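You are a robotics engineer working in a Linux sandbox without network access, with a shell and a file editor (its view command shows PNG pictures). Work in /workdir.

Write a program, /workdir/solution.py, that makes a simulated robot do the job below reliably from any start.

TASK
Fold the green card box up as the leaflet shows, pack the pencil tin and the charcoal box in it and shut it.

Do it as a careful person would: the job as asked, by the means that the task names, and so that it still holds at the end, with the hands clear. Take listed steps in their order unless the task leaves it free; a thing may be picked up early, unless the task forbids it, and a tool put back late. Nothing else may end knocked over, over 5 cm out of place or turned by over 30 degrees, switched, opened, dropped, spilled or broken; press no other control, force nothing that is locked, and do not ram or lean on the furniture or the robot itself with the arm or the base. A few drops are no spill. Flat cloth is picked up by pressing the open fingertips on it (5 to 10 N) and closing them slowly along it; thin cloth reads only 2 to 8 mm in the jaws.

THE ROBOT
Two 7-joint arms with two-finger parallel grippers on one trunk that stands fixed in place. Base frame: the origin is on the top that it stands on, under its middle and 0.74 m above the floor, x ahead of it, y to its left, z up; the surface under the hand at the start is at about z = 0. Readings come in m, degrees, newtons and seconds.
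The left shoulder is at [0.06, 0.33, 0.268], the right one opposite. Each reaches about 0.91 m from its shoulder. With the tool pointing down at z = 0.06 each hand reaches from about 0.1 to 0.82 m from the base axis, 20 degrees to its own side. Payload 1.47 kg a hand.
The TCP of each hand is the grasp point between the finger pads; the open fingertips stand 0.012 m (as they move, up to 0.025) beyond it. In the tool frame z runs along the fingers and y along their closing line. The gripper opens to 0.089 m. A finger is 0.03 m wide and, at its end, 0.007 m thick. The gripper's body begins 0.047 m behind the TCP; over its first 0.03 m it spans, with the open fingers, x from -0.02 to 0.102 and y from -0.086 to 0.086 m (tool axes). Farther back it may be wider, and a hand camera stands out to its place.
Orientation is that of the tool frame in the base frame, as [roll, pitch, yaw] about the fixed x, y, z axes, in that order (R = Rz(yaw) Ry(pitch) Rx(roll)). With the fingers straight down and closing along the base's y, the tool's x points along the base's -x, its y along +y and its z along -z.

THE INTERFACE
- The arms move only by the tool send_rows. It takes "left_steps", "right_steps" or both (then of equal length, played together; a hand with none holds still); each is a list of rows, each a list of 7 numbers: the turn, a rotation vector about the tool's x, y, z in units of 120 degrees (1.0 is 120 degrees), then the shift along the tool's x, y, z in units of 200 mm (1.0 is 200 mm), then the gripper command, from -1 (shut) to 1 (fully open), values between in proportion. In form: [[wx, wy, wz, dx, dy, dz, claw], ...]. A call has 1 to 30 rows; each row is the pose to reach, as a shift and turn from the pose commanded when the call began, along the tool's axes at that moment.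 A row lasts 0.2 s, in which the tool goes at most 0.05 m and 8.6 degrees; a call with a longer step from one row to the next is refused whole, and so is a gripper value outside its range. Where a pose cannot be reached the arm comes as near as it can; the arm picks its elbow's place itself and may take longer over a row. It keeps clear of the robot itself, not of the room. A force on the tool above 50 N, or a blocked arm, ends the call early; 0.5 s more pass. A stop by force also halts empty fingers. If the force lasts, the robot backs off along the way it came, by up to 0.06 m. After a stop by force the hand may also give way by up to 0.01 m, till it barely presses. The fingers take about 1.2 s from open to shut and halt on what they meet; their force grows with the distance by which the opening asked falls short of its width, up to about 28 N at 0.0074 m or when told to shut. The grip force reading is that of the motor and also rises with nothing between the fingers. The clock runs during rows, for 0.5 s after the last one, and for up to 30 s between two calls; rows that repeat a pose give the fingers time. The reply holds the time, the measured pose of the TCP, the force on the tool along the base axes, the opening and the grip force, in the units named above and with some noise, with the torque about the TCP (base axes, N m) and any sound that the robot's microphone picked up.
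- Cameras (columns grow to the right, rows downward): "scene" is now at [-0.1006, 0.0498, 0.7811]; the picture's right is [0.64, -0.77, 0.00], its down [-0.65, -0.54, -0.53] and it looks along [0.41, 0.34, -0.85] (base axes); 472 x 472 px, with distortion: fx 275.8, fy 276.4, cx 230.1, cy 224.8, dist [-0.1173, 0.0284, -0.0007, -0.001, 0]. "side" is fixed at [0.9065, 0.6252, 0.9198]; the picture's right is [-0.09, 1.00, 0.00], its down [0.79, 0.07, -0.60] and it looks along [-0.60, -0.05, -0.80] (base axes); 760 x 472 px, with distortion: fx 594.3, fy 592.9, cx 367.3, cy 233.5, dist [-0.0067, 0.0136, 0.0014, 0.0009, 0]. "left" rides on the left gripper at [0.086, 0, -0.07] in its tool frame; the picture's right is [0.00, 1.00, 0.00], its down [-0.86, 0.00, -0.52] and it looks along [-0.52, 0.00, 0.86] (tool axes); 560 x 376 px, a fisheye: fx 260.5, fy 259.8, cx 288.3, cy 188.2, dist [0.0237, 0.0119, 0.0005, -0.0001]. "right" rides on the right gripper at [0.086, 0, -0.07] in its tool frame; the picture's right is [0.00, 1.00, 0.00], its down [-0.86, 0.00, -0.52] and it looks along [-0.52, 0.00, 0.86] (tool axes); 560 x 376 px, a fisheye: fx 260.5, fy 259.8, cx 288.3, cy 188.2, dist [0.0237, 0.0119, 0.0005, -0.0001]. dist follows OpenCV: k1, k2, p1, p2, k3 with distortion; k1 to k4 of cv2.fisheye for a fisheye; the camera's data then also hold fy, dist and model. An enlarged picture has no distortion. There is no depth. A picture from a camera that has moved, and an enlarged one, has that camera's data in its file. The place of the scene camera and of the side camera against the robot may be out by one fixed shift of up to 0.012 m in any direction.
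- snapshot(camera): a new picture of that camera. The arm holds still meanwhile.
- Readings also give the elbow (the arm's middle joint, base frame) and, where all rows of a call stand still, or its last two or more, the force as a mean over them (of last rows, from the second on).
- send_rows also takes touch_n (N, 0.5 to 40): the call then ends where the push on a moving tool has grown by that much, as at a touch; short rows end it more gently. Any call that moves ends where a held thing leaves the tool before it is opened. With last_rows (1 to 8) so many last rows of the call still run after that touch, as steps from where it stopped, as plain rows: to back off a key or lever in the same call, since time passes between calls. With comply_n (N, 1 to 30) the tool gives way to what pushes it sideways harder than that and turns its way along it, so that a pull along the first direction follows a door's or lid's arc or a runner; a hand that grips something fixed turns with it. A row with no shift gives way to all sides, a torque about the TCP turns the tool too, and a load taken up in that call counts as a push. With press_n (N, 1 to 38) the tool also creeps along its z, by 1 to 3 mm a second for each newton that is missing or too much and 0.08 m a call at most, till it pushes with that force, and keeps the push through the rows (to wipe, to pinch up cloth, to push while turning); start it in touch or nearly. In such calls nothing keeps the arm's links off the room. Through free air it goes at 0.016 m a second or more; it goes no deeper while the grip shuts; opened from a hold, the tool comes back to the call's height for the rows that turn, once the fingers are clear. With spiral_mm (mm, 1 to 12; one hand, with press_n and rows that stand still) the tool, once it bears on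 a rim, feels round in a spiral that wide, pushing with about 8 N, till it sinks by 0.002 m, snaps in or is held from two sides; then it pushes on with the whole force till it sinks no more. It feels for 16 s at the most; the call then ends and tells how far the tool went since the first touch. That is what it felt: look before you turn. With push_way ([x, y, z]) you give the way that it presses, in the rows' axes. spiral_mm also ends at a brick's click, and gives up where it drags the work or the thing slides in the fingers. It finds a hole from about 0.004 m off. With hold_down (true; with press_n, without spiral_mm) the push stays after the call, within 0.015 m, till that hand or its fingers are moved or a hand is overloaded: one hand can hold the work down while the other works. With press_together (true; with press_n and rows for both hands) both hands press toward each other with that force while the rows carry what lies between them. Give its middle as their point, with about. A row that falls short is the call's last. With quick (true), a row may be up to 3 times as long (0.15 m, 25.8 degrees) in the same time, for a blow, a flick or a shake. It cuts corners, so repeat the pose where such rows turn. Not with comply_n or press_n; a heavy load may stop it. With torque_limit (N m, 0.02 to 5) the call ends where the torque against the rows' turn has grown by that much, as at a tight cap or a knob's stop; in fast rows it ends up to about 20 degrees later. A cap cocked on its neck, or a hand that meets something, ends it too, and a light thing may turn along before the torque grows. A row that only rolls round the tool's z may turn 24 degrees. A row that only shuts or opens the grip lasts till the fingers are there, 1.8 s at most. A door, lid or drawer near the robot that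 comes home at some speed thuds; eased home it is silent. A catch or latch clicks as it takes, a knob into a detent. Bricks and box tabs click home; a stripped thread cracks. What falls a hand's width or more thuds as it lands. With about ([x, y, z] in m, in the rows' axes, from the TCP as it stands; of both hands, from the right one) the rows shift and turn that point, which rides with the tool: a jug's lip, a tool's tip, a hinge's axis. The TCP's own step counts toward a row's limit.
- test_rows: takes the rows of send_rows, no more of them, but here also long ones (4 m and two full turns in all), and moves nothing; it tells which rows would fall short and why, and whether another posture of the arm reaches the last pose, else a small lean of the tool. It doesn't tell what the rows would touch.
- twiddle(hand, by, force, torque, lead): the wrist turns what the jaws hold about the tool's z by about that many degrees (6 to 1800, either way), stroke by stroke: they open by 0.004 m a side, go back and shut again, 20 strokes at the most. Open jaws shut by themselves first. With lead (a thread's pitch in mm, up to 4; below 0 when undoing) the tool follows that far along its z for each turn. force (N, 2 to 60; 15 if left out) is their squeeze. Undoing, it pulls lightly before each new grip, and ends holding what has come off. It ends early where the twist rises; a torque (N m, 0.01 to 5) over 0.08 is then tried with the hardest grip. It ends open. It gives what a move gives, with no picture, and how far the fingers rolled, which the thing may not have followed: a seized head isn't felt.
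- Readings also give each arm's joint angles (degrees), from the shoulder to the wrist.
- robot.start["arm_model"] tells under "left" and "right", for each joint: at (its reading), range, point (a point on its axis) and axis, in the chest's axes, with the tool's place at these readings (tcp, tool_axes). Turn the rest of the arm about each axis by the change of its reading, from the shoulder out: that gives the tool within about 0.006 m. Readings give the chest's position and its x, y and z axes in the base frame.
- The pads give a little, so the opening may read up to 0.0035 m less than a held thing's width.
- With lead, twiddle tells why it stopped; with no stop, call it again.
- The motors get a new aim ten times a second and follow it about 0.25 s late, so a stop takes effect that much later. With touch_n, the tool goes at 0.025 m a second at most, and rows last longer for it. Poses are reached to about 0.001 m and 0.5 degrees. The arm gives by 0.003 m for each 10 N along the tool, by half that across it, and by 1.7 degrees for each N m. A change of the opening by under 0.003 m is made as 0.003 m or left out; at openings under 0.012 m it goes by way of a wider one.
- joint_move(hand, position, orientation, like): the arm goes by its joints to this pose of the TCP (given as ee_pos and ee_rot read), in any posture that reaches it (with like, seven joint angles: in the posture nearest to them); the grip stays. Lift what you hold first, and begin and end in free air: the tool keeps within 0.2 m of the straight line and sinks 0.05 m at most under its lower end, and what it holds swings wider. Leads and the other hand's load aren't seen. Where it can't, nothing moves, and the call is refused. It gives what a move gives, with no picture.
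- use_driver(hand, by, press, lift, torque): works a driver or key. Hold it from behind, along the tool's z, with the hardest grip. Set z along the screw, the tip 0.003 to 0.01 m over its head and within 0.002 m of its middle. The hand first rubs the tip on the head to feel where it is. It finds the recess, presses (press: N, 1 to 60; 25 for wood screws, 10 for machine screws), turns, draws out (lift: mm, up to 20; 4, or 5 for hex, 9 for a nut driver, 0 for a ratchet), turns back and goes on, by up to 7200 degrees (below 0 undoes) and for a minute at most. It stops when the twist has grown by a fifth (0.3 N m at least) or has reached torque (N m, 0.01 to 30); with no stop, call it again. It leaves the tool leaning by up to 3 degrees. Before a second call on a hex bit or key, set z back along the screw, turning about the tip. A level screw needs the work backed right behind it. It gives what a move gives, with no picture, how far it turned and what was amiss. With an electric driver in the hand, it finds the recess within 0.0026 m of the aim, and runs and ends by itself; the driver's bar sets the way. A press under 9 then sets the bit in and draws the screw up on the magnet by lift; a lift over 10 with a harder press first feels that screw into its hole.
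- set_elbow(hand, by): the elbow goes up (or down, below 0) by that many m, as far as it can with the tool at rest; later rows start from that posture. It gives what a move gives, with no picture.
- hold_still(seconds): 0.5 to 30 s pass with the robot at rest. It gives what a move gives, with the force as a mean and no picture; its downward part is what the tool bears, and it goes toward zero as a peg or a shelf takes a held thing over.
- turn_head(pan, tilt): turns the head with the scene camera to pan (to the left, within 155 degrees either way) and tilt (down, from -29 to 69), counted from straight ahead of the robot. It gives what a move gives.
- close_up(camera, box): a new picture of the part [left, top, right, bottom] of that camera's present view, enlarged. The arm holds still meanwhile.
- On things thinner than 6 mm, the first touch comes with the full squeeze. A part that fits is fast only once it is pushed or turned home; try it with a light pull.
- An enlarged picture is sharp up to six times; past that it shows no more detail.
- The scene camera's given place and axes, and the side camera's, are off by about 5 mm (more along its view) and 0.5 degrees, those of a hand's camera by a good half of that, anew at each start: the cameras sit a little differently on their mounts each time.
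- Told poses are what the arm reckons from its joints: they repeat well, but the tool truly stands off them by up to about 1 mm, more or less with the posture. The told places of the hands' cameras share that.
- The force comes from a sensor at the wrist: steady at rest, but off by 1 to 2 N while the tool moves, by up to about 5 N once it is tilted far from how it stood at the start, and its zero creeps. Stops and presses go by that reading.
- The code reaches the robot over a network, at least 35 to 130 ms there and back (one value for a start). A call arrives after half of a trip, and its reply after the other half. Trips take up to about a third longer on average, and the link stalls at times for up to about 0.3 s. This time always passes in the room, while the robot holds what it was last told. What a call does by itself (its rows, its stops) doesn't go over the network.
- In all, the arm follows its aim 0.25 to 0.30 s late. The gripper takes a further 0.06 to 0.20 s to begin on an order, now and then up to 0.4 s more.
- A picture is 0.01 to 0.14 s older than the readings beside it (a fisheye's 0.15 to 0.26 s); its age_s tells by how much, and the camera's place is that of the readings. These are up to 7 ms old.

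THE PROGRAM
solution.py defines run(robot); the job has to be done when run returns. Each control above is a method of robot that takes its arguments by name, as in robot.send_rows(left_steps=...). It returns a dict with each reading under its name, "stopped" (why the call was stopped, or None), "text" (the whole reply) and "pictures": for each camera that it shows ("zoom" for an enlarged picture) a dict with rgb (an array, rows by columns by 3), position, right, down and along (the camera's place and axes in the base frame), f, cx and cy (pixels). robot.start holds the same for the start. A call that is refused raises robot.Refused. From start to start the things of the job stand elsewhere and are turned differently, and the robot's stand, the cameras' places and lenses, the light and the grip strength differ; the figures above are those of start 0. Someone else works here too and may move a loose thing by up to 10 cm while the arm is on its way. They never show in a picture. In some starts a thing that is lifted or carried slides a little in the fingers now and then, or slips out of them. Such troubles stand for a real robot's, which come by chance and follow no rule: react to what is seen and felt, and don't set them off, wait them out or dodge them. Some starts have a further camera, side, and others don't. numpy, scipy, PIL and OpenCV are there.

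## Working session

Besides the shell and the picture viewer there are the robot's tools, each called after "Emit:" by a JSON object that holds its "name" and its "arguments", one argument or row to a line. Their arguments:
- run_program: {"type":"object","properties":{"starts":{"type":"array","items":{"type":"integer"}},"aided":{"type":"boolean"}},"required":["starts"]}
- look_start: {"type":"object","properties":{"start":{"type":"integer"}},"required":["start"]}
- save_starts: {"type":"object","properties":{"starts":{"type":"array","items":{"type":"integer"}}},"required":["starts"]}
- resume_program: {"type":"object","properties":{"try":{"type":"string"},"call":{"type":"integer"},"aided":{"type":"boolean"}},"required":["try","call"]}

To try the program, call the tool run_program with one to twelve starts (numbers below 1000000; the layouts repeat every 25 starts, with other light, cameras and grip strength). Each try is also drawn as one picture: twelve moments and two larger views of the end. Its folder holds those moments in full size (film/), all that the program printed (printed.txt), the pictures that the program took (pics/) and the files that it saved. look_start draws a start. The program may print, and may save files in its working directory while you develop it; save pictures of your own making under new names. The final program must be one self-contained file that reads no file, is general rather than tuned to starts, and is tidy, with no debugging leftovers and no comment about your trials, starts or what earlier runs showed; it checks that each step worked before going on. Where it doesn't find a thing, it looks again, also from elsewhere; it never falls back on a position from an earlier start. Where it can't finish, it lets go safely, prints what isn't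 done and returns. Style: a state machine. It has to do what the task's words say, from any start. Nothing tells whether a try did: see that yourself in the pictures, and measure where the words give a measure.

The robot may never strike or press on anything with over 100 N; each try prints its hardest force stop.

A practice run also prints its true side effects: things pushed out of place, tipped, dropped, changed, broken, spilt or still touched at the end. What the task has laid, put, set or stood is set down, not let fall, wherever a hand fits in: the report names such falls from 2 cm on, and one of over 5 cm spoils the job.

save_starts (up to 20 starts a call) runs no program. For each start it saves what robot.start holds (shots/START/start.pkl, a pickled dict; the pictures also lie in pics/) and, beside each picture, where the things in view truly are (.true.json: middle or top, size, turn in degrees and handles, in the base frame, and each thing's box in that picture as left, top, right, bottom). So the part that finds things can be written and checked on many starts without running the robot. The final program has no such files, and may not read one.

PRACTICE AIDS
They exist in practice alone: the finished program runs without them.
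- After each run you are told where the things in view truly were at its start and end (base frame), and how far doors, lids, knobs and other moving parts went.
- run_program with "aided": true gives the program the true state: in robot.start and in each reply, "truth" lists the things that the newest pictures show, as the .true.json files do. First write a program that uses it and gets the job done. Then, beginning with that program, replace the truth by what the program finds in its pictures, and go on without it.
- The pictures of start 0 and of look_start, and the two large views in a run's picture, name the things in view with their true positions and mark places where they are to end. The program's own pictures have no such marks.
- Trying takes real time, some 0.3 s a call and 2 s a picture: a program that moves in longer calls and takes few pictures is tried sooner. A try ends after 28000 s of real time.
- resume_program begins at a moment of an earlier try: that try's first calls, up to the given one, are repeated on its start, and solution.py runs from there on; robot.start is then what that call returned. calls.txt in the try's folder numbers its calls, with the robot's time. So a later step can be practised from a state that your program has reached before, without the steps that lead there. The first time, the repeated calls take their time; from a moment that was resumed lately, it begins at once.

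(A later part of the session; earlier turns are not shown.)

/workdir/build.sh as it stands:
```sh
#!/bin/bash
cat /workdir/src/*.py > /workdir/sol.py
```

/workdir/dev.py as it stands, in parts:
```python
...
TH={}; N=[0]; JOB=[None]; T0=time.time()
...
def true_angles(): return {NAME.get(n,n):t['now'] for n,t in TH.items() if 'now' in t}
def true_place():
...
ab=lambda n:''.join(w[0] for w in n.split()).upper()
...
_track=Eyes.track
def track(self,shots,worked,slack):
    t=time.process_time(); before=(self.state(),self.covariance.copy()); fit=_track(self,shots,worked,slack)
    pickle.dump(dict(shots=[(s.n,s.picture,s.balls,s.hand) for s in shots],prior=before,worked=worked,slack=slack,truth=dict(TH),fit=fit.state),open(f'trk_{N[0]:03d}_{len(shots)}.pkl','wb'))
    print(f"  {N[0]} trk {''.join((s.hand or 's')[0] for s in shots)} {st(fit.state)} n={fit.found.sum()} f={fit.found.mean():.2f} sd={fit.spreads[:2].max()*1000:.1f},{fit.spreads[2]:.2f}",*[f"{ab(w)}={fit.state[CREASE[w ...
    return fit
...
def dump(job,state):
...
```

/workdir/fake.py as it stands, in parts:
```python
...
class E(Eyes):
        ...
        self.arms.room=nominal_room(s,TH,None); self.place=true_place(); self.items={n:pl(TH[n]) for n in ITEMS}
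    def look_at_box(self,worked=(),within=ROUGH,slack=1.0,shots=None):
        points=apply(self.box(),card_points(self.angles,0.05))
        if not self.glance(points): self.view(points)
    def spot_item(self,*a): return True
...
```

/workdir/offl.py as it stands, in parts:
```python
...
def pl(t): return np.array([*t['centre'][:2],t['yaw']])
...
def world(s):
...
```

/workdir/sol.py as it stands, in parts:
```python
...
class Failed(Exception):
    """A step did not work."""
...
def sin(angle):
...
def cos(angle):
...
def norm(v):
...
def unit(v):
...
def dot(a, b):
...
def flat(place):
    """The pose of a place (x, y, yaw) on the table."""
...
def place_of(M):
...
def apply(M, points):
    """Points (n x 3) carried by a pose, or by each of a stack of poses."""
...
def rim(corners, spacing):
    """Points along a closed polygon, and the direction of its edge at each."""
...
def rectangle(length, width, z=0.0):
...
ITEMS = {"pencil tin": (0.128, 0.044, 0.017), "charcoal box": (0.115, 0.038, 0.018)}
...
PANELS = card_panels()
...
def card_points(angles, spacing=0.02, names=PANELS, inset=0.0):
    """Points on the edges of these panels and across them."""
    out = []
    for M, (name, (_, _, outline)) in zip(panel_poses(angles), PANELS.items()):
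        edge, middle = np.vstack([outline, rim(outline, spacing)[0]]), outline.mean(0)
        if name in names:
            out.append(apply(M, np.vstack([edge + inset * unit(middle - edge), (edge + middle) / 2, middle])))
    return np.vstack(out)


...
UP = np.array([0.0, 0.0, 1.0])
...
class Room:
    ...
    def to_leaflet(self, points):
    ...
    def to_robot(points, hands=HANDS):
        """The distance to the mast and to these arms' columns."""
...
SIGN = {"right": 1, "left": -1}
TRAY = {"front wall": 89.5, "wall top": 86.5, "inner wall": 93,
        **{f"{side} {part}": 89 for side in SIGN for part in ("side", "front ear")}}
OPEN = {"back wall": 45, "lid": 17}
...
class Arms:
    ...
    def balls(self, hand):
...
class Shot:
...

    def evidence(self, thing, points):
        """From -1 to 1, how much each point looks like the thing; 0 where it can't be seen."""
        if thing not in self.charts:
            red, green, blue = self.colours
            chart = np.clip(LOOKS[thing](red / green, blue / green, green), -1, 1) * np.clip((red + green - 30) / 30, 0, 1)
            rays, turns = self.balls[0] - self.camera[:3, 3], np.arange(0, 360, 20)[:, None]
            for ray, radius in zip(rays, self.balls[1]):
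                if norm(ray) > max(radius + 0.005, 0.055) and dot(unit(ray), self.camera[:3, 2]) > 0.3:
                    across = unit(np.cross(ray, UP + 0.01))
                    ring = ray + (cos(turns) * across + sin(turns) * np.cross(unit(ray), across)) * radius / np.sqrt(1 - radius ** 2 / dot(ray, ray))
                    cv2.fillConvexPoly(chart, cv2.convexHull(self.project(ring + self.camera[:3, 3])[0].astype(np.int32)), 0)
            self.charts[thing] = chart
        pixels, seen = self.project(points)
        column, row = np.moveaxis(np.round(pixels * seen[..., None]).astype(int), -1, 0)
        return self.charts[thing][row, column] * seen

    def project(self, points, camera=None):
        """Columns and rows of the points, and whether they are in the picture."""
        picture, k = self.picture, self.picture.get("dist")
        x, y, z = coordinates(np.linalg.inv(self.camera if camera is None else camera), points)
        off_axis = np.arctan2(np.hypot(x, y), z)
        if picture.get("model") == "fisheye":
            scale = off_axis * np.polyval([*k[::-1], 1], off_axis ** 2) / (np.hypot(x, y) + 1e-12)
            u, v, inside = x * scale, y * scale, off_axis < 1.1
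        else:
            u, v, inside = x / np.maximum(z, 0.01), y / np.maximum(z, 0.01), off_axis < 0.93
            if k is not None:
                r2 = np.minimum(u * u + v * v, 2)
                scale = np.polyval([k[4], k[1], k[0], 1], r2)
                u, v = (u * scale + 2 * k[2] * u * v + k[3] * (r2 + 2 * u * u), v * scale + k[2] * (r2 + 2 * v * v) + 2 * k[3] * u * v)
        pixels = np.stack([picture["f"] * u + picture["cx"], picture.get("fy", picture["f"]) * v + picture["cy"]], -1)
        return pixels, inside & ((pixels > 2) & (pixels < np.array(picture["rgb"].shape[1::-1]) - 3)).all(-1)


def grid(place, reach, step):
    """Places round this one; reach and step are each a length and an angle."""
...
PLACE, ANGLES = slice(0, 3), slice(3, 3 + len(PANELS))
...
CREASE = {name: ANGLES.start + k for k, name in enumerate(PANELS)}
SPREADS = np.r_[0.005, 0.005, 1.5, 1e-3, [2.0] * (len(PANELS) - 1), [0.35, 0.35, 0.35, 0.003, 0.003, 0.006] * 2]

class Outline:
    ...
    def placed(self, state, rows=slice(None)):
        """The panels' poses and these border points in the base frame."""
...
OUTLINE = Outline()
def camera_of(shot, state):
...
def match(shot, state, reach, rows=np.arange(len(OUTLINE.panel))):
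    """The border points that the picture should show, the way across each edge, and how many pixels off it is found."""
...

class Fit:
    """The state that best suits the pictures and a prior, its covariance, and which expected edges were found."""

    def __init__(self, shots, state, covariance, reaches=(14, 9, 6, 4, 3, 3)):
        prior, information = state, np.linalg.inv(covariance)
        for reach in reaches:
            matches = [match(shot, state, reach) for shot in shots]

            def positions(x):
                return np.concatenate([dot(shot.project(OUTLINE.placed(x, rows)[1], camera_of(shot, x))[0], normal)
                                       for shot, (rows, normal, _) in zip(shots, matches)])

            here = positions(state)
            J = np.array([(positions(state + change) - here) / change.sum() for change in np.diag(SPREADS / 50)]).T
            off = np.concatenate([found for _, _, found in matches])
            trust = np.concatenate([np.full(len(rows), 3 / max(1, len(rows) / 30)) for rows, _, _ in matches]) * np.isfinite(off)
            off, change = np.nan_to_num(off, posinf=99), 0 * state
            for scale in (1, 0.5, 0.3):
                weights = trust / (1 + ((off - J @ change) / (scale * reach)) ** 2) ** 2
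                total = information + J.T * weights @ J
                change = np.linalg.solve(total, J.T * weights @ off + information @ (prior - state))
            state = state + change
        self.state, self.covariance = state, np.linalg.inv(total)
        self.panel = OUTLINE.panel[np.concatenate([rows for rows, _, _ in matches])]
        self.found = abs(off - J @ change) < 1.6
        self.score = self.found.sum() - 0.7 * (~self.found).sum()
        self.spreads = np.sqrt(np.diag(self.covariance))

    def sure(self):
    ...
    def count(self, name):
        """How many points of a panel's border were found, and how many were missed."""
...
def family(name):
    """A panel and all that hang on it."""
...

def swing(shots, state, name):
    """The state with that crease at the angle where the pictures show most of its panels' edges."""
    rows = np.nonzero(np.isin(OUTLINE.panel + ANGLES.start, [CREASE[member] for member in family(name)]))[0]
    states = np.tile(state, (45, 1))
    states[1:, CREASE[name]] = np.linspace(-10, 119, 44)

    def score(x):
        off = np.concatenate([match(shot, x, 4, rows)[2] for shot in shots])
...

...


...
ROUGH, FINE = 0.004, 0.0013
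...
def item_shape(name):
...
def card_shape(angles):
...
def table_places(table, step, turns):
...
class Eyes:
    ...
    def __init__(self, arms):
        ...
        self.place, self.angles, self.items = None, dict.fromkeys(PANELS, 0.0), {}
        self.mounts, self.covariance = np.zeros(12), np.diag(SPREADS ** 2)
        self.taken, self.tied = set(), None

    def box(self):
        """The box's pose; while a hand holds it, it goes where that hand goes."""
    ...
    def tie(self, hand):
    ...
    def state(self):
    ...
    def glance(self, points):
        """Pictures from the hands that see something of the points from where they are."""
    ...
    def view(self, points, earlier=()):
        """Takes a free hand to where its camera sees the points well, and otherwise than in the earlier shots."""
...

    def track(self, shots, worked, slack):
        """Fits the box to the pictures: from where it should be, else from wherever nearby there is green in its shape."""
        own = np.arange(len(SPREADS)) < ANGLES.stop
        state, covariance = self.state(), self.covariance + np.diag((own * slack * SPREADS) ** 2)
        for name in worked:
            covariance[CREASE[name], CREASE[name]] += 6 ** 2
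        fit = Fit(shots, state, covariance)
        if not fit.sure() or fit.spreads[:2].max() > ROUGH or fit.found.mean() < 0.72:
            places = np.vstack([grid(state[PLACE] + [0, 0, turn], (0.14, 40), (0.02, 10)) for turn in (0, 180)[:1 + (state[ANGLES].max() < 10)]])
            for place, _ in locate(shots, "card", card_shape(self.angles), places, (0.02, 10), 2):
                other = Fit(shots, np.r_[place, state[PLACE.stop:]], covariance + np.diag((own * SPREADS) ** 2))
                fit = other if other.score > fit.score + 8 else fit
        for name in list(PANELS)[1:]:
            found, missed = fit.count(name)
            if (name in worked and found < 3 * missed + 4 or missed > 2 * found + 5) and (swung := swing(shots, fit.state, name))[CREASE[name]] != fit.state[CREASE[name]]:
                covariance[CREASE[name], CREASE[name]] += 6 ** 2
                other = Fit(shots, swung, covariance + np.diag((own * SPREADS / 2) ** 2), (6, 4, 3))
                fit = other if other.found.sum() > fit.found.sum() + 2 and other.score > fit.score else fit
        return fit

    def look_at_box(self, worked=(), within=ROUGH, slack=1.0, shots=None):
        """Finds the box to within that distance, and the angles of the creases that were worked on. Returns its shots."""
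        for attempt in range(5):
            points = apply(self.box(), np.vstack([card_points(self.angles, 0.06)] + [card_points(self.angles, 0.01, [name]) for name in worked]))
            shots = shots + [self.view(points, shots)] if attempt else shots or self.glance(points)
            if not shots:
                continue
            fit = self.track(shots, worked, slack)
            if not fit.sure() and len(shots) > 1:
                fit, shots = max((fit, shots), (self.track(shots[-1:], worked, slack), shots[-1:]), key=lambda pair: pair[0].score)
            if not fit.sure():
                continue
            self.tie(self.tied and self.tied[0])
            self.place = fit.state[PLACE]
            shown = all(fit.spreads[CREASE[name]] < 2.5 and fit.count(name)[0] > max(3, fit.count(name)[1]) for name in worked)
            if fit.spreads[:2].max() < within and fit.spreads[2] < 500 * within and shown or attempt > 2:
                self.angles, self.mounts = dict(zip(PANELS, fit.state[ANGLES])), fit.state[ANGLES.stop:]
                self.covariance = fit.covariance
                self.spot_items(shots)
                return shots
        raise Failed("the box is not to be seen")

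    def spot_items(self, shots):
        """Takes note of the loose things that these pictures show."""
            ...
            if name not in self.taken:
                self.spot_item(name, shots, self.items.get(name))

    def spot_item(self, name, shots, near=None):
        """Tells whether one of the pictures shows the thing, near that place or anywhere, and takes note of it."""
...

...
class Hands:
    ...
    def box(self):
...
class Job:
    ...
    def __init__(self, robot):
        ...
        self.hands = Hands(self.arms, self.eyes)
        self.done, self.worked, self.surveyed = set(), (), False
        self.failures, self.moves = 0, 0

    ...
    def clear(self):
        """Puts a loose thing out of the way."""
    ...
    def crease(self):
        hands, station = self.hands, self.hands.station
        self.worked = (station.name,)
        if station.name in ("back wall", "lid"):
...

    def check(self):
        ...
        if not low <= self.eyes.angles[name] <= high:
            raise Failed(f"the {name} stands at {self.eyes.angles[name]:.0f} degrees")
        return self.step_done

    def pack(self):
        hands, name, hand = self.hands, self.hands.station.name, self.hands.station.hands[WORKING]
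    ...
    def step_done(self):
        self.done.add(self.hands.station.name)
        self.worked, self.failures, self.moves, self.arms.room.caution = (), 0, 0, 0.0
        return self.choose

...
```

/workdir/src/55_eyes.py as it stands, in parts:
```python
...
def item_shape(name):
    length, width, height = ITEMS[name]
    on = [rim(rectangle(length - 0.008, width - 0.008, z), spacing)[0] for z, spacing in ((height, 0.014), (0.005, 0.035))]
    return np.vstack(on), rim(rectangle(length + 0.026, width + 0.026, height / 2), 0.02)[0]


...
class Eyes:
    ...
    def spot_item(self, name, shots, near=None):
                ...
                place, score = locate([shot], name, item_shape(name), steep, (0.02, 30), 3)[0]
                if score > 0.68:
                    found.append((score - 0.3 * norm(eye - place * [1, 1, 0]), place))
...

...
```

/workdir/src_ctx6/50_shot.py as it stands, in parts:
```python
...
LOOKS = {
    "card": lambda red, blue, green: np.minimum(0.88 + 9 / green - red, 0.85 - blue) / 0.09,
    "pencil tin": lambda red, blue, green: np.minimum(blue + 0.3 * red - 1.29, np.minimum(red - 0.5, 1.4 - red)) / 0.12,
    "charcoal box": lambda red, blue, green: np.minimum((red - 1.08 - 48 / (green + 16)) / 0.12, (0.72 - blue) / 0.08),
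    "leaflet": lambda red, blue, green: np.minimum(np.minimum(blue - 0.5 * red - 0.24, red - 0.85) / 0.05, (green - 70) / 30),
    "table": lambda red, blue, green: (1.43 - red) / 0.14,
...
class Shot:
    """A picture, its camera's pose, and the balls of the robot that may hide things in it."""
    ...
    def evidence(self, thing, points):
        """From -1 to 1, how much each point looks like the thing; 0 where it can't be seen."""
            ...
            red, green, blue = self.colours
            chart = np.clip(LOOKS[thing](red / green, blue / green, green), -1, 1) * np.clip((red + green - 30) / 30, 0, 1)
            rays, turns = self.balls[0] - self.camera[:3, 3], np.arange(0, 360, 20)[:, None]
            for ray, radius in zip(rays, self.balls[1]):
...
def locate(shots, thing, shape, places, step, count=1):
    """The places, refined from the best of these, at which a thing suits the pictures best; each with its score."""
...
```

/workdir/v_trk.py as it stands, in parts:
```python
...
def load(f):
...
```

View /tmp/a.png

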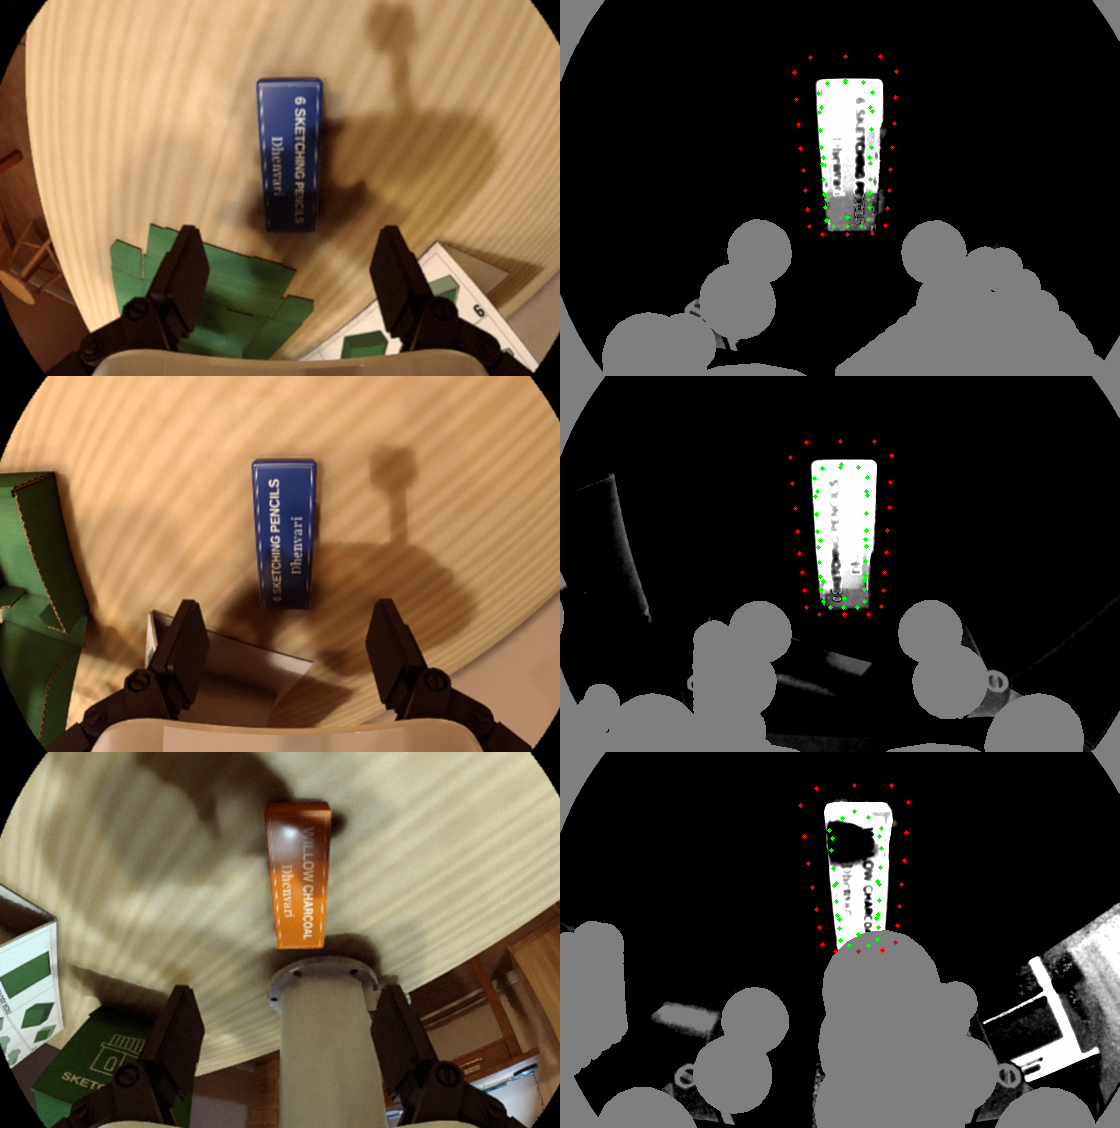

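```bash
cd /workdir; export OMP_NUM_THREADS=1 OPENBLAS_NUM_THREADS=1; python - <<'EOF'
P='/workdir/src/50_shot.py'
s=open(P).read()
old='''            chart = np.clip(LOOKS[thing](red / green, blue / green, green), -1, 1) * np.clip((red + green - 30) / 30, 0, 1)
'''
new='''            chart = np.clip(LOOKS[thing](red / green, blue / green, green), -1, 1) * np.clip(self.colours.max(0) / 15 - 1, 0, 1)
            if thing in ITEMS and self.hand:
                chart = cv2.morphologyEx(chart, cv2.MORPH_CLOSE, np.ones((9, 9)))
'''
assert old in s
open(P,'w').write(s.replace(old,new))
EOF
./build.sh; cat > v_its.py <<'EOF'
"""score of the items in all shots of runs"""
from offl import *
rows=[]
for r in sys.argv[1:]:
    s0=int(r.split('start')[1]); room,_=world(s0%25); seen=set()
    for f in sorted(glob.glob(f'runs/{r}/itm_*.pkl')+glob.glob(f'runs/{r}/trk_*.pkl')[::2]):
        d=pickle.load(open(f,'rb'))
        for n,pic,balls,hand,*cam in d['shots']:
            if n in seen or not hand: continue
            seen.add(n); s=Shot(pic,balls,hand)
            s.camera=cam[0] if cam else camera_of(s,d['fit'])
            for name in ITEMS:
                T=d['truth'].get(name)
                if not T or T['centre'][2]>.014: continue
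                t=pl(T); eye=s.camera[:3,3]
                places=table_places(np.linalg.inv(room.table),0.02,range(0,180,30)); places=places[(room.to_leaflet(places*[1,1,0])>.015)&(room.to_robot(places*[1,1,0])>.01)]
                places=places[norm(places[:,:2]-eye[:2])<1.6*eye[2]]
                if not len(places): continue
                p,sc=locate([s],name,item_shape(name),places,(0.02,30),3)[0]
                vis=(s.evidence('anything',apply(flat(t),item_shape(name)[0]))!=0).mean()*(norm(t[:2]-eye[:2])<1.6*eye[2])
                e=place_of(np.linalg.inv(flat(t))@flat(p)); e[2]=(e[2]+90)%180-90
                rows.append((r,n,name[0],bool(cam),vis,sc,*(e*[1000,1000,1])))
pickle.dump(rows,open('/tmp/rows.pkl','wb'))
good=[x for x in rows if np.hypot(x[6],x[7])<15]; bad=[x for x in rows if np.hypot(x[6],x[7])>=15]
f=lambda x:f"{x[0][4:]}:{x[1]}{x[2]} v{x[4]:.1f} s{x[5]:.2f} ({x[6]:.0f},{x[7]:.0f},{x[8]:.0f})"
print(len(rows),'false:',*[f(x) for x in sorted(bad,key=lambda x:-x[5])[:10]],sep=' | ')
print('aimed:',*[f(x) for x in rows if x[3] and x[4]>.7],sep=' | ')
for lo in(.5,.6,.7,.8,.9):
    g=np.array([x[6:] for x in good if lo<=x[5]<lo+.101]); print(lo,len(g),len(g) and (abs(g).mean(0),abs(g).max(0)))
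EOF
time python v_its.py 070_start{0,2,7,10}
```

```text
540 | false: | start2:18c v0.8 s0.53 (20,5,-16) | start10:302c v0.4 s0.50 (18,-2,6) | start2:331p v0.0 s0.43 (-64,10,-16) | start10:3c v0.3 s0.39 (19,26,-55) | start0:422c v0.5 s0.35 (25,-0,-7) | start10:265c v0.0 s0.34 (34,-3,1) | start7:443p v0.0 s0.34 (54,-22,-43) | start2:158c v0.0 s0.31 (-152,-298,-6) | start2:120c v0.0 s0.30 (-150,-297,-8) | start10:230p v0.0 s0.30 (-23,-41,-62)
aimed: | start0:236p v1.0 s0.88 (-1,-0,2) | start0:438p v1.0 s0.94 (0,1,-2) | start0:452p v1.0 s1.00 (0,-2,-0) | start0:464c v0.9 s0.73 (-5,-2,0) | start0:470c v0.9 s0.77 (-5,-2,0) | start0:485c v1.0 s1.00 (0,0,1) | start0:499p v1.0 s1.00 (-0,1,0) | start0:499c v1.0 s1.00 (2,-1,0) | start2:53p v1.0 s0.98 (-0,-0,2) | start2:366p v1.0 s0.00 (144,302,-76) | start2:368p v1.0 s0.00 (74,236,78) | start2:374p v0.7 s0.00 (-124,303,-87) | start2:400p v1.0 s0.00 (163,281,-80) | start2:421p v1.0 s0.00 (163,282,-80) | start2:435p v1.0 s1.00 (1,-2,1) | start2:441c v1.0 s1.00 (-2,0,-0) | start2:464c v1.0 s1.00 (0,2,-2) | start2:484p v1.0 s0.95 (-3,-2,-3) | start2:484c v1.0 s1.00 (3,-0,1) | start7:16p v1.0 s0.66 (0,1,1) | start7:20p v1.0 s0.96 (1,-2,-2) | start7:28p v1.0 s0.69 (1,-2,1) | start7:30p v1.0 s0.94 (4,-1,-2) | start7:36p v1.0 s0.77 (-1,3,-2) | start7:390p v1.0 s0.98 (-2,-1,-0) | start7:404p v1.0 s0.66 (0,-3,-2) | start7:406p v1.0 s0.87 (-3,-3,2) | start7:416c v1.0 s1.00 (-3,-1,1) | start7:428c v1.0 s1.00 (2,1,2) | start7:449p v1.0 s0.99 (-2,-1,2) | start7:449c v1.0 s1.00 (-0,2,-0) | start10:331p v1.0 s1.00 (2,-2,2) | start10:346p v1.0 s1.00 (-1,1,1) | start10:359c v1.0 s0.83 (2,-1,-3) | start10:377c v1.0 s0.99 (0,-5,1) | start10:392p v1.0 s0.99 (3,-0,1) | start10:392c v1.0 s1.00 (-1,1,0)
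0.5 12 (array([6.055, 2.718, 4.058]), array([13.024,  8.842, 23.5  ]))
0.6 12 (array([2.422, 1.856, 2.308]), array([5.747, 4.755, 7.1  ]))
0.7 15 (array([2.124, 2.305, 1.027]), array([5.   , 7.204, 3.   ]))
0.8 25 (array([2.838, 2.324, 1.893]), array([13.78 , 11.701,  8.4  ]))
0.9 62 (array([1.932, 1.96 , 1.036]), array([6.723, 8.628, 3.   ]))
real	0m28.994s
user	0m28.798s
sys	0m0.140s
```

```bash
cd /workdir; export OMP_NUM_THREADS=1 OPENBLAS_NUM_THREADS=1; python - <<'EOF'
P='/workdir/src/55_eyes.py'
s=open(P).read()
old='''    on = [rim(rectangle(length - 0.008, width - 0.008, z), spacing)[0] for z, spacing in ((height, 0.014), (0.005, 0.035))]
'''
new='''    on = [rim(rectangle(length - inset, width - inset, z), spacing)[0]
          for inset, z, spacing in ((0.008, height, 0.014), (0.008, 0.005, 0.035), (0.028, height, 0.01))]
'''
assert old in s
s=s.replace(old,new).replace("if score > 0.68:","if score > 0.64:")
open(P,'w').write(s)
EOF
./build.sh; python v_its.py 070_start{0,2,7,10} | cut -c1-1500 & python v_sur.py 2>&1 | cut -c1-150; wait
```

```text
540 | false: | start2:374p v0.8 s0.62 (17,-0,-1) | start10:265c v0.0 s0.60 (24,4,12) | start10:275c v0.5 s0.56 (21,-1,8) | start10:302c v0.4 s0.52 (19,-2,7) | start10:458p v0.8 s0.52 (-3,16,1) | start2:380p v0.0 s0.51 (17,2,3) | start2:30c v0.0 s0.48 (-276,-281,-1) | start2:331p v0.0 s0.44 (-64,10,-16) | start10:198c v0.4 s0.44 (16,1,1) | start7:443p v0.0 s0.38 (55,-10,-39)
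aimed: | start0:236p v1.0 s0.91 (-1,-0,2) | start0:438p v1.0 s0.94 (0,1,-2) | start0:452p v1.0 s1.00 (2,-2,-0) | start0:464c v0.9 s0.61 (-2,2,-4) | start0:470c v0.9 s0.69 (-5,-2,0) | start0:485c v1.0 s1.00 (0,1,2) | start0:499p v1.0 s1.00 (-0,1,0) | start0:499c v1.0 s1.00 (2,-1,0) | start2:53p v1.0 s0.93 (-0,-0,2) | start2:366p v1.0 s0.78 (4,-1,-1) | start2:368p v1.0 s0.86 (-0,1,-1) | start2:374p v0.8 s0.62 (17,-0,-1) | start2:400p v1.0 s0.79 (4,2,-1) | start2:421p v1.0 s0.79 (3,0,-1) | start2:435p v1.0 s0.99 (1,-2,1) | start2:441c v1.0 s1.00 (-2,0,-0) | start2:464c v1.0 s1.00 (0,2,-2) | start2:484p v1.0 s0.91 (-0,-1,-3) | start2:484c v1.0 s1.00 (3,-0,1) | start7:16p v1.0 s0.67 (-1,3,-2) | start7:20p v1.0 s0.93 (1,-2,1) | start7:28p v1.0 s0.58 (1,-2,1) | start7:30p v1.0 s0.84 (4,-1,-2) | start7:36p v1.0 s0.76 (-1,3,-2) | start7:390p v1.0 s0.91 (-1,-1,-0) | start7:404p v1.0 s0.65 (0,-3,-2) | start7:406p v1.0 s0.83 (-3,0,-2) | start7:416c v1.0 s1.00 (-3,-1,1) | start7:428c v1.0 s1.00 (2,1,2) | start7:449p v1.0 s0.99 (-2,-1,2) | start7:449c v1.0 s1.00 (-0,2,-0) | start10:331p v1.0 s0.98 (2,-2,2) | start10:346p v1.0 s0.98 (-3,1,1) | start10:359c v1.0 s0.80 (1,-1,-3) | start10:377c v1.0 s1.00 (0,-5,1) | start10:392p v1.0 s0.99 (3,-0,1) | start10:392c v1.0 s1.00 (-1,1,0)
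0.5 11 (array([3.858, 3.043, 3.759]), array([14.149,  9.024, 11.8  ]))
0.6 17 (array([4.472, 2.898, 3.5  ]), array([14.421,  7.76 , 16.   ]))
0.7 17 (array([2.812, 1.445, 1.782]), array([13.024,  5.258,  3.   ]))
0.8 21 (array([2.919, 2.36 , 1.39 ]), array([13.78,  7.6 ,  3.9 ]))
0.9 71 (array([1.928, 2.048, 1.242]), array([ 6.077, 11.701,  8.4  ]))
0 3s 0 table [89, 556] -135 leaf (8,1,1) box (-2,-4,-0) (-1,-1,-2) (9,1,3) l0.78 p1.00 p0.89 c1.00
1 3s 0 table [188, 222] -93 leaf (4,-1,-0) box (3,4,-3) (7,3,-0) (-1,-3,2) l1.04 p0.87 c1.00 c0.97
2 3s 0 table [104, 571] -135 leaf (6,2,-1) box (-5,1,-0) - (3,1,1) l0.68 l0.32 p0.57 c0.35 c1.00
4 3s 0 table [210, 210] -90 leaf (0,1,-1) box (-7,-3,0) (-0,10,-0) (-9,-13,-2) l1.82 l0.30 p1.00 c0.98
5 3s 0 table [258, 281] -92 leaf (8,2,-3) box (-1,-3,1) (-2,-3,1) (0,7,2) l0.67 p1.00 p0.51 c0.98
6 3s 0 table [99, 566] -135 leaf (9,0,-1) box (-2,-2,0) (-0,-5,-2) (-7,-5,2) l0.84 p0.91 p0.95 c1.00
7 3s 0 table [104, 562] -134 leaf (-0,-3,-0) box (-5,-4,0) (-4,-1,-2) (3,-2,-2) l1.65 l1.67 p1.00 p0.95 p0.97 c0.32 c0.97
8 3s 0 table [99, 566] -135 leaf (-1,-2,-0) box (-4,-2,-0) (-13,1,-0) (-2,-8,0) l1.73 p0.85 p0.46 p0.32 c1.00
9 3s 0 table [114, 572] -134 leaf (2,3,-0) box (-6,2,2) (0,-2,0) (-2,4,1) l0.71 p0.97 p0.79 c1.00
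10 3s 0 table [104, 562] -134 leaf (6,-1,-1) box (2,-7,-1) (-9,-5,2) (7,6,-1) l1.45 l1.48 p0.85 p0.81 c0.38 c1.00
11 3s 0 table [94, 569] -136 leaf (1,-5,-2) box (-5,-0,1) (-8,-2,2) (1,-1,1) l1.33 p0.79 p0.56 c1.00
12 3s 0 table [104, 562] -134 leaf (16,5,1) box (-10,-3,1) (-5,-1,-1) (4,2,-1) l0.62 p0.98 p0.30 c0.50 c1.00
13 3s 0 table [104, 562] -134 leaf (3,3,1) box (-4,5,1) (-1,2,-2) (-6,-2,1) l1.16 p0.88 p0.37 c1.00
14 3s 0 table [104, 562] -134 leaf (-4,-6,1) box (-6,0,-0) (-15,1,-0) (0,-4,0) l1.16 p0.85 p0.34 p0.59 c1.00
15 3s 0 table [89, 556] -135 leaf (6,-5,1) box (-0,-3,0) (-16,0,-1) (6,-1,0) l0.71 p0.78 p0.57 c1.00
16 3s 0 table [89, 564] -136 leaf (8,-1,1) box (-1,-2,0) (0,-1,1) (10,-1,-0) l0.91 p0.99 p0.90 c1.00
17 3s 0 table [104, 579] -136 leaf (-1,6,-0) box (-8,-12,-0) (4,-3,1) (-7,7,-0) l0.93 p0.93 p0.68 p0.33 c1.00
18 3s 0 table [94, 552] -134 leaf (0,-3,0) box (-4,-7,1) (0,-3,0) (11,-2,1) l0.97 l0.86 p0.64 p0.93 p0.91 c1.00
19 3s 0 table [99, 566] -135 leaf (6,-7,-1) box (-1,-3,0) (-1,-2,0) (-3,-4,1) l1.24 p1.00 p0.89 p0.98 c1.00
20 3s 0 table [104, 562] -134 leaf (2,1,-1) box (-4,-1,0) (1,2,1) (10,10,-1) l0.73 p0.97 p0.71 c0.42 c1.00
21 3s 0 table [104, 562] -134 leaf (6,-6,-1) box (2,0,-1) (1,2,-2) (3,2,-1) l1.39 p0.99 p0.81 p0.96 c1.00
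22 3s 0 table [104, 562] -134 leaf (1,-1,-1) box (-2,-1,-1) (-5,-2,1) (3,-2,-0) l1.21 p0.69 p0.86 c1.00
24 3s 0 table [104, 562] -134 leaf (-8,-5,1) box (-8,1,-0) (-6,-3,-2) (-7,-4,-1) l1.24 p0.97 p0.78 p0.80 c1.00
28 3s 0 table [114, 572] -134 leaf (-3,-2,-0) box (-5,-9,1) (-5,-6,-2) (-5,4,1) l1.04 p0.95 p0.81 p0.68 c1.00
```

```bash
cd /workdir; export OMP_NUM_THREADS=1 OPENBLAS_NUM_THREADS=1; cat > v_one.py <<'EOF'
"""fit at the true state: v_one.py run:n_k ... -> /tmp/a.png"""
from offl import *
import dev
def true_state(d):
    dev.TH.clear(); dev.TH.update(d['truth']); x=d['prior'][0].copy(); x[PLACE]=dev.true_place()
    for n,v in dev.true_angles().items(): x[CREASE[n]]=v
    return x
def draw(s,x,k=1.5):
    rows,normal,off=match(s,x,4); px=s.project(OUTLINE.placed(x,rows)[1])[0]
    im=cv2.resize((255*(s.picture['rgb']/255.)**.6).astype(np.uint8),None,fx=k,fy=k,interpolation=cv2.INTER_CUBIC)
    for p,o in zip(px,off): cv2.circle(im,tuple(np.round((p+.5)*k-.5).astype(int).tolist()),1,(0,255,255) if abs(o)<1.6 else (255,255,0) if np.isfinite(o) else (255,0,0),-1)
    return im
if __name__=='__main__':
    out=[]
    for a in sys.argv[1:]:
        r,n=a.split(':'); d=pickle.load(open(f'runs/{r}/trk_{n}.pkl','rb')); S=[Shot(*s[1:]) for s in d['shots']]
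        x=true_state(d); C=d['prior'][1].copy(); C[:ANGLES.stop]=0; C[:,:ANGLES.stop]=0; C+=np.diag(np.r_[SPREADS[:3],[.5]*len(PANELS),[0]*12]**2)
        f=Fit(S,x,C); print(a,f.found.sum(),round(f.found.mean(),2),(f.state-x)[:3]*[1000,1000,1],f.state[ANGLES.stop:]*([1,1,1,1000,1000,1000]*2))
        out+=[draw(s,f.state) for s in S]
    out+=[0*out[0]]*(len(out)%2)
    cv2.imwrite('/tmp/a.png',np.vstack([np.hstack(out[i:i+2]) for i in range(0,len(out),2)])[...,::-1])
EOF
python v_one.py 070_start10:410_2 070_start7:486_2
```

```text
070_start10:410_2 191 0.67 [ 0.135 -2.21   0.149] [ -0.29    0.298   0.064  -0.077  -1.128  -7.028  -0.225  -0.143  -0.003  -0.545  -1.417 -11.84 ]
070_start7:486_2 263 0.87 [ 0.467 -1.154 -0.499] [-0.134  0.016 -0.159 -0.699  1.052 -0.732 -0.014  0.041  0.273  0.905  1.358 -0.608]
```

View /tmp/a.png

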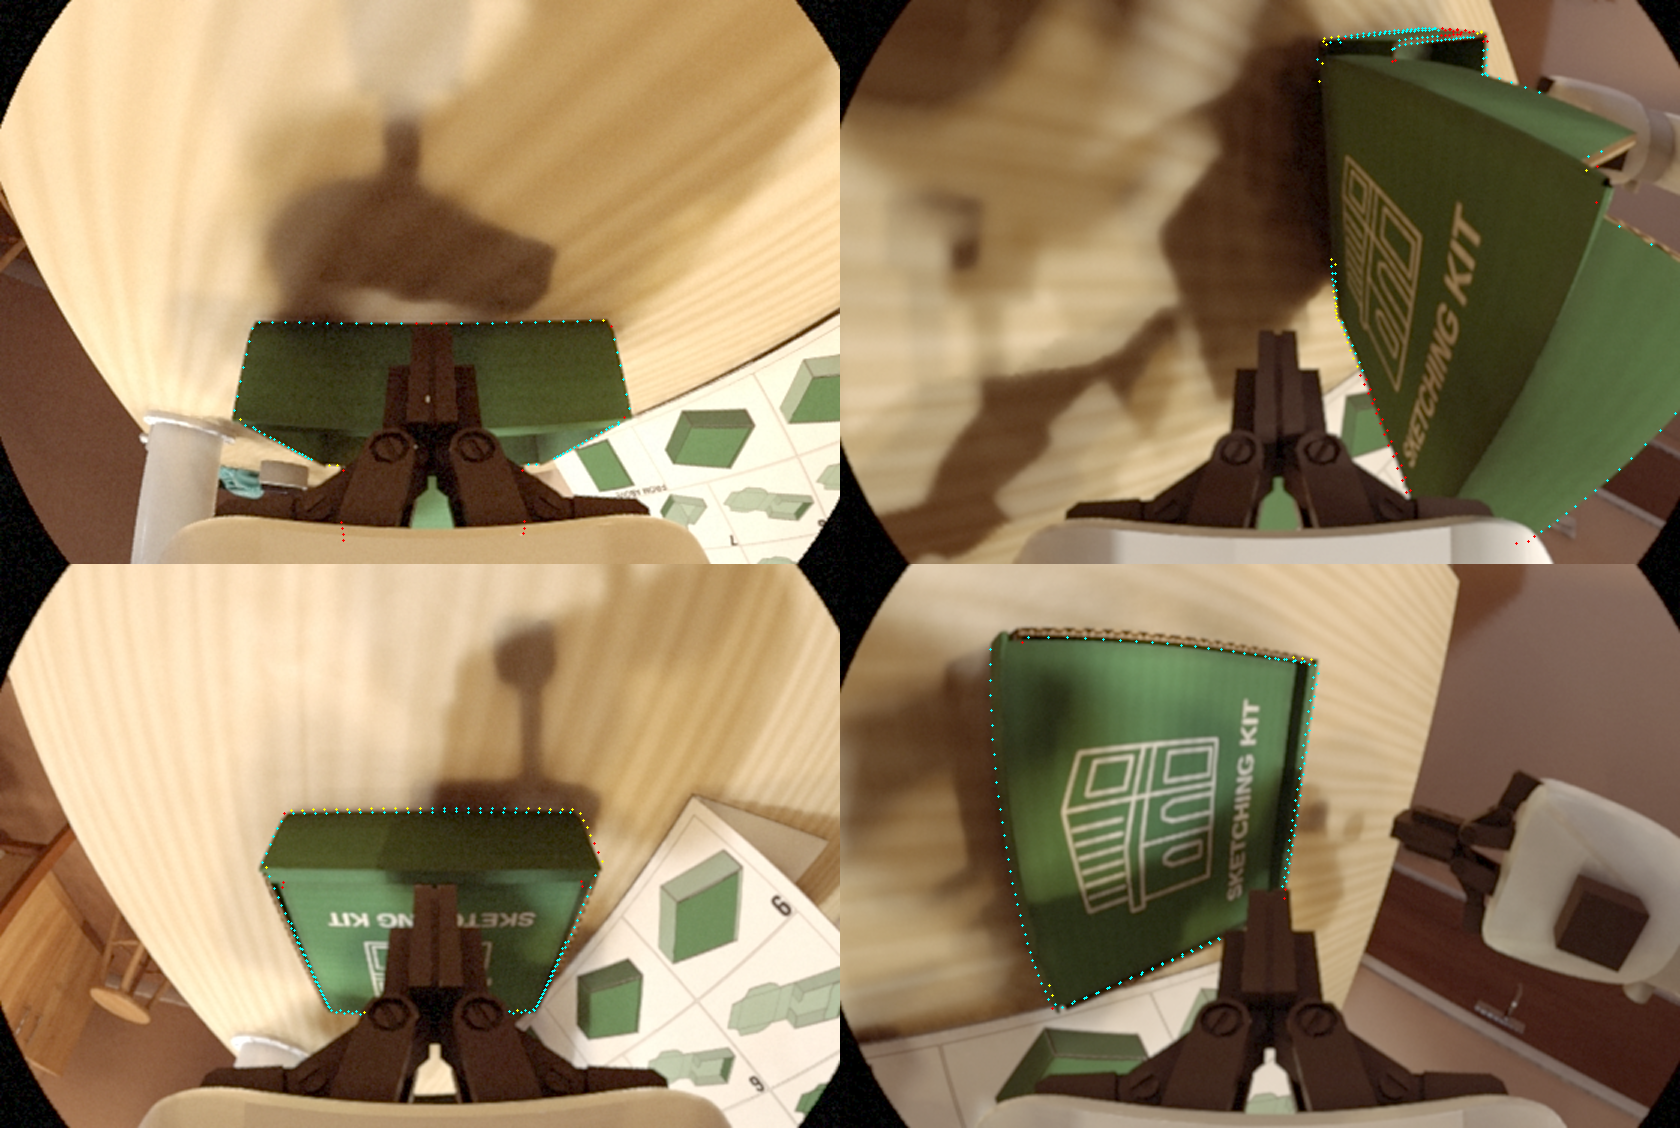

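```bash
cd /workdir; export OMP_NUM_THREADS=1 OPENBLAS_NUM_THREADS=1; cat > ed.py <<'EOF'
def sub(path, old, new):
    path='/workdir/src/'+[f for f in __import__('os').listdir('/workdir/src') if f.startswith(str(path))][0]
    s=open(path).read()
    assert s.count(old)==1, (path, old[:80], s.count(old))
    open(path,'w').write(s.replace(old,new))
def cut(path, a, b, new):
    path='/workdir/src/'+[f for f in __import__('os').listdir('/workdir/src') if f.startswith(str(path))][0]
    s=open(path).read()
    assert s.count(a)==1, (path, a, s.count(a))
    i=s.index(a); j=s.index(b,i) if b else len(s)
    open(path,'w').write(s[:i]+new+s[j:])
EOF
python - <<'EOF'
from ed import *
cut(50,'    def evidence(self','    def project(','''    def chart(self, thing):
        """From -1 to 1, how much each pixel looks like the thing; 0 where it is too dark or shows the robot."""
        if thing not in self.charts:
            red, green, blue = self.colours
            chart = np.clip(LOOKS[thing](red / green, blue / green, green), -1, 1) * np.clip(self.colours.max(0) / 15 - 1, 0, 1)
            if thing in ITEMS and self.hand:
                chart = cv2.morphologyEx(chart, cv2.MORPH_CLOSE, np.ones((13, 13)))
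            rays, turns = self.balls[0] - self.camera[:3, 3], np.arange(0, 360, 20)[:, None]
            for ray, radius in zip(rays, self.balls[1]):
                if norm(ray) > max(radius + 0.005, 0.055) and dot(unit(ray), self.camera[:3, 2]) > 0.3:
                    across = unit(np.cross(ray, UP + 0.01))
                    ring = ray + (cos(turns) * across + sin(turns) * np.cross(unit(ray), across)) * radius / np.sqrt(1 - radius ** 2 / dot(ray, ray))
                    cv2.fillConvexPoly(chart, cv2.convexHull(self.project(ring + self.camera[:3, 3])[0].astype(np.int32)), 0)
            self.charts[thing] = chart
        return self.charts[thing]

    def evidence(self, thing, points):
        """The same for points in the room; 0 where they are out of the picture."""
        pixels, seen = self.project(points)
        column, row = np.moveaxis(np.round(pixels * seen[..., None]).astype(int), -1, 0)
        return self.chart(thing)[row, column] * seen

''')
sub(52,"SPREADS = np.r_[0.005, 0.005, 1.5, 1e-3, [2.0] * (len(PANELS) - 1), [0.35, 0.35, 0.35, 0.003, 0.003, 0.006] * 2]",
"SPREADS = np.r_[0.005, 0.005, 1.5, 1e-3, [1.2] * (len(PANELS) - 1), [0.35, 0.35, 0.35, 0.003, 0.003, 0.006] * 2]")
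sub(52,'''class Fit:
''','''def cover(shots, state):
    """How much more green than other colour the card's silhouette covers in the pictures."""
    rows, total = np.nonzero(OUTLINE.points[:, 2] == 0)[0], 0.0
    points, starts = OUTLINE.placed(state, rows)[1], np.nonzero(np.diff(OUTLINE.panel[rows]))[0] + 1
    for shot in shots:
        chart = shot.chart("card")[::4, ::4]
        silhouette = np.zeros(chart.shape, np.uint8)
        for ring in np.split(np.round(shot.project(points, camera_of(shot, state))[0] / 4).astype(np.int32), starts):
            cv2.fillPoly(silhouette, [ring], 1)
        total += (chart * silhouette).sum() / 8
    return total


class Fit:
''')
sub(52,"self.score = self.found.sum() - 0.7 * (~self.found).sum()","self.score = self.found.sum() - 0.7 * (~self.found).sum() + cover(shots, state)")
cut(52,'def swing(shots',None,'''def sets_of(name):
    """The creases that work on this one moves, and the angles at which they may be left."""
    if name in ("back wall", "lid"):
        return ["back wall", "lid"], list(itertools.product(range(0, 91, 5), range(0, 96, 5)))
    if name == "front wall":
        rolled = ((0, 0), (45, 0), (45, 45), (84, 95))
        return family(name), [(angle, *rest) for angle in range(0, 94, 3) for rest in rolled]
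    return [name], [(angle,) for angle in range(-10, 120, 3)]


def swing(shots, state, name):
    """The state with the creases of that step at the angles that suit the pictures best."""
    names, angles = sets_of(name)
    rows = np.nonzero(np.isin(OUTLINE.panel + ANGLES.start, [CREASE[member] for member in family(names[0])]))[0]
    states = np.tile(state, (len(angles), 1))
    states[:, [CREASE[member] for member in names]] = angles
    scores = np.array([cover(shots, x) for x in states])
    best = np.argsort(-scores)[:50]
    for i in best:
        off = np.concatenate([match(shot, states[i], 4, rows)[2] for shot in shots])
        scores[i] += (1.5 / (1 + (off / 2.5) ** 2) - 0.5).sum()
    return states[best[np.argmax(scores[best])]]
''')
sub(55,"self.mounts, self.covariance = np.zeros(12), np.diag(SPREADS ** 2)","self.mounts, self.covariance = np.zeros(12), np.diag(SPREADS ** 2)")
cut(55,'    def track(self','    def spot_items','''    def track(self, shots, worked, slack):
        """Fits the box to the pictures: from where it should be, else from wherever nearby there is green in its shape."""
        def fit_from(state, slack, loose=(), **options):
            doubt = np.zeros(len(SPREADS))
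            doubt[PLACE], doubt[ANGLES], doubt[[CREASE[name] for name in loose]] = slack * SPREADS[PLACE], SPREADS[ANGLES], 5
            return Fit(shots, state, self.covariance + np.diag(doubt ** 2), **options)

        state, creases = self.state(), sets_of(worked)[0] if worked else []
        loose = creases[:1] if worked == "front wall" else creases
        fit = fit_from(state, slack, loose)
        if not fit.sure() or fit.spreads[:2].max() > ROUGH or fit.found.mean() < 0.72:
            places = np.vstack([grid(state[PLACE] + [0, 0, turn], (0.14, 40), (0.02, 10)) for turn in (0, 180)[:1 + (state[ANGLES].max() < 10)]])
            for place, _ in locate(shots, "card", card_shape(self.angles), places, (0.02, 10), 2):
                other = fit_from(np.r_[place, state[PLACE.stop:]], slack + 1, loose)
                fit = other if other.score > fit.score + 8 else fit
        if worked:
            for start in (fit.state, state):
                other = fit_from(swing(shots, start, worked), slack, creases, reaches=(9, 6, 4, 3, 3))
                fit = other if other.score > fit.score + 6 else fit
                if norm(fit.state[:2] - state[:2]) < 0.005:
                    break
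        return fit

    def look_at_box(self, worked=None, within=ROUGH, slack=1.0, shots=None):
        """Finds the box to within that distance, and the angles of the creases that were worked on. Returns its shots."""
        for attempt in range(5):
            points = apply(self.box(), np.vstack([card_points(self.angles, 0.06), card_points(self.angles, 0.008, [worked or "floor"])]))
            shots = shots + [self.view(points, shots)] if attempt else shots or self.glance(points)
            if not shots:
                continue
            fit = self.track(shots, worked, slack)
            if not fit.sure() and len(shots) > 1 and (last := self.track(shots[-1:], worked, slack)).sure():
                fit, shots = last, shots[-1:]
            if not fit.sure():
                continue
            self.tie(self.tied and self.tied[0])
            self.place = fit.state[PLACE]
            self.angles.update({name: fit.state[CREASE[name]] for name in sets_of(worked)[0] if worked})
            shown = not worked or fit.spreads[CREASE[worked]] < 2.5 and fit.count(worked)[0] > max(3, fit.count(worked)[1])
            if fit.spreads[:2].max() < within and fit.spreads[2] < 500 * within and shown or attempt > 2:
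                self.mounts, self.covariance = fit.state[ANGLES.stop:], fit.covariance.copy()
                self.covariance[ANGLES] = self.covariance[:, ANGLES] = 0
                self.spot_items(shots)
                return shots
        raise Failed("the box is not to be seen")

''')
sub(10,"    return np.vstack(out)","    return np.vstack(out)")
sub(55,"self.spot_item(name, shots, self.items.get(name))","self.spot_item(name, shots, self.items.get(name), 0.72)")
sub(55,"def spot_item(self, name, shots, near=None):","def spot_item(self, name, shots, near=None, least=0.52):")
sub(55,"if score > 0.64:","if score > least:")
sub(70,"self.done, self.worked, self.surveyed = set(), (), False","self.done, self.worked, self.surveyed = set(), None, False")
sub(70,"self.worked = (station.name,)","self.worked = station.name")
sub(70,"self.worked, self.failures, self.moves, self.arms.room.caution = (), 0, 0, 0.0","self.worked, self.failures, self.moves, self.arms.room.caution = None, 0, 0, 0.0")
sub(70,'''degrees")
        return self.step_done''','''degrees")
        if name == "front wall":
            self.eyes.angles.update(result)
        return self.step_done''')
sub(30,'''TRAY = {"front wall": 89.5, "wall top": 86.5, "inner wall": 93,
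        **{f"{side} {part}": 89 for''','''TRAY = {"front wall": 89.5, "wall top": 84, "inner wall": 95,
        **{f"{side} {part}": 89.5 for''')
s=open('dev.py').read()
s=s.replace("for w in worked],","for w in (sol.sets_of(worked)[0][:2] if worked else [])],")
open('dev.py','w').write(s)
s=open('fake.py').read()
s=s.replace("worked=()","worked=None")
open('fake.py','w').write(s)
EOF
./build.sh; for s in 0 2 7 10; do grep -A14 'crease  \[back wall' runs/070_start$s/log.txt >/dev/null; python - <<EOF
import pickle,glob,dev
for f in sorted(glob.glob('runs/070_start$s/itm_*.pkl'))[-2:-1]:
    dev.TH.update(pickle.load(open(f,'rb'))['truth']); print({dev.ab(k):v for k,v in dev.true_angles().items()})
EOF
done; grep -h '# OK' runs/070_start*/log.txt | sort | awk '{printf "%s; ", $0}' | sed 's/# OK //g'
```

```text
{'RS': 89.0, 'FW': 89.4, 'BW': 43.8, 'RFE': 89.6, 'WT': 84.5, 'RBE': 90.6, 'LS': 89.6, 'IW': 94.7, 'LFE': 89.6, 'LBE': 89.7, 'LW': 92.0, 'L': 11.7, 'RW': 90.4, 'F': 58.1}
{'FW': 89.5, 'WT': 83.3, 'IW': 95.8, 'RFE': 89.6, 'RS': 89.8, 'LFE': 89.6, 'LS': 89.0, 'BW': 43.9, 'RBE': 90.5, 'LBE': 90.7, 'L': 15.8, 'LW': 92.9, 'RW': 91.6, 'F': 56.7}
{'RFE': 89.6, 'WT': 84.2, 'FW': 89.4, 'IW': 94.9, 'RS': 89.9, 'LFE': 89.6, 'LS': 89.4, 'LBE': 90.1, 'RBE': 90.4, 'BW': 43.4, 'LW': 91.9, 'L': 9.1, 'F': 58.2, 'RW': 91.0}
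{'F': 59.2, 'LW': 92.0, 'FW': 89.5, 'WT': 82.7, 'RFE': 89.6, 'RS': 89.8, 'IW': 96.4, 'LFE': 89.6, 'LS': 88.9, 'L': 11.9, 'BW': 43.9, 'RBE': 90.6, 'LBE': 90.3, 'RW': 92.5}
back wall 41 true 90; back wall 43 true 90; back wall 43 true 90; back wall 43 true 90; flap 56 true 58; flap 58 true 59; flap 59 true 59; flap 60 true 60; front wall 88 true 90; front wall 89 true 89; front wall 89 true 89; front wall 89 true 89; left back ear 87 true 87; left back ear 89 true 90; left back ear 90 true 90; left back ear 94 true 91; left front ear 91 true 91; left front ear 92 true 91; left front ear 93 true 92; left front ear 93 true 92; left side 86 true 86; left side 87 true 87; left side 88 true 88; left side 89 true 89; left wing 92 true 92; left wing 92 true 92; left wing 92 true 92; left wing 93 true 93; lid 94 true 94; lid 94 true 95; lid 96 true 94; right back ear 90 true 91; right back ear 91 true 91; right back ear 91 true 91; right back ear 94 true 91; right front ear 90 true 90; right front ear 91 true 91; right front ear 92 true 91; right front ear 92 true 92; right side 88 true 87; right side 89 true 89; right side 90 true 89; right side 90 true 90; right wing 91 true 90; right wing 91 true 91; right wing 92 true 92; right wing 93 true 93; 
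```

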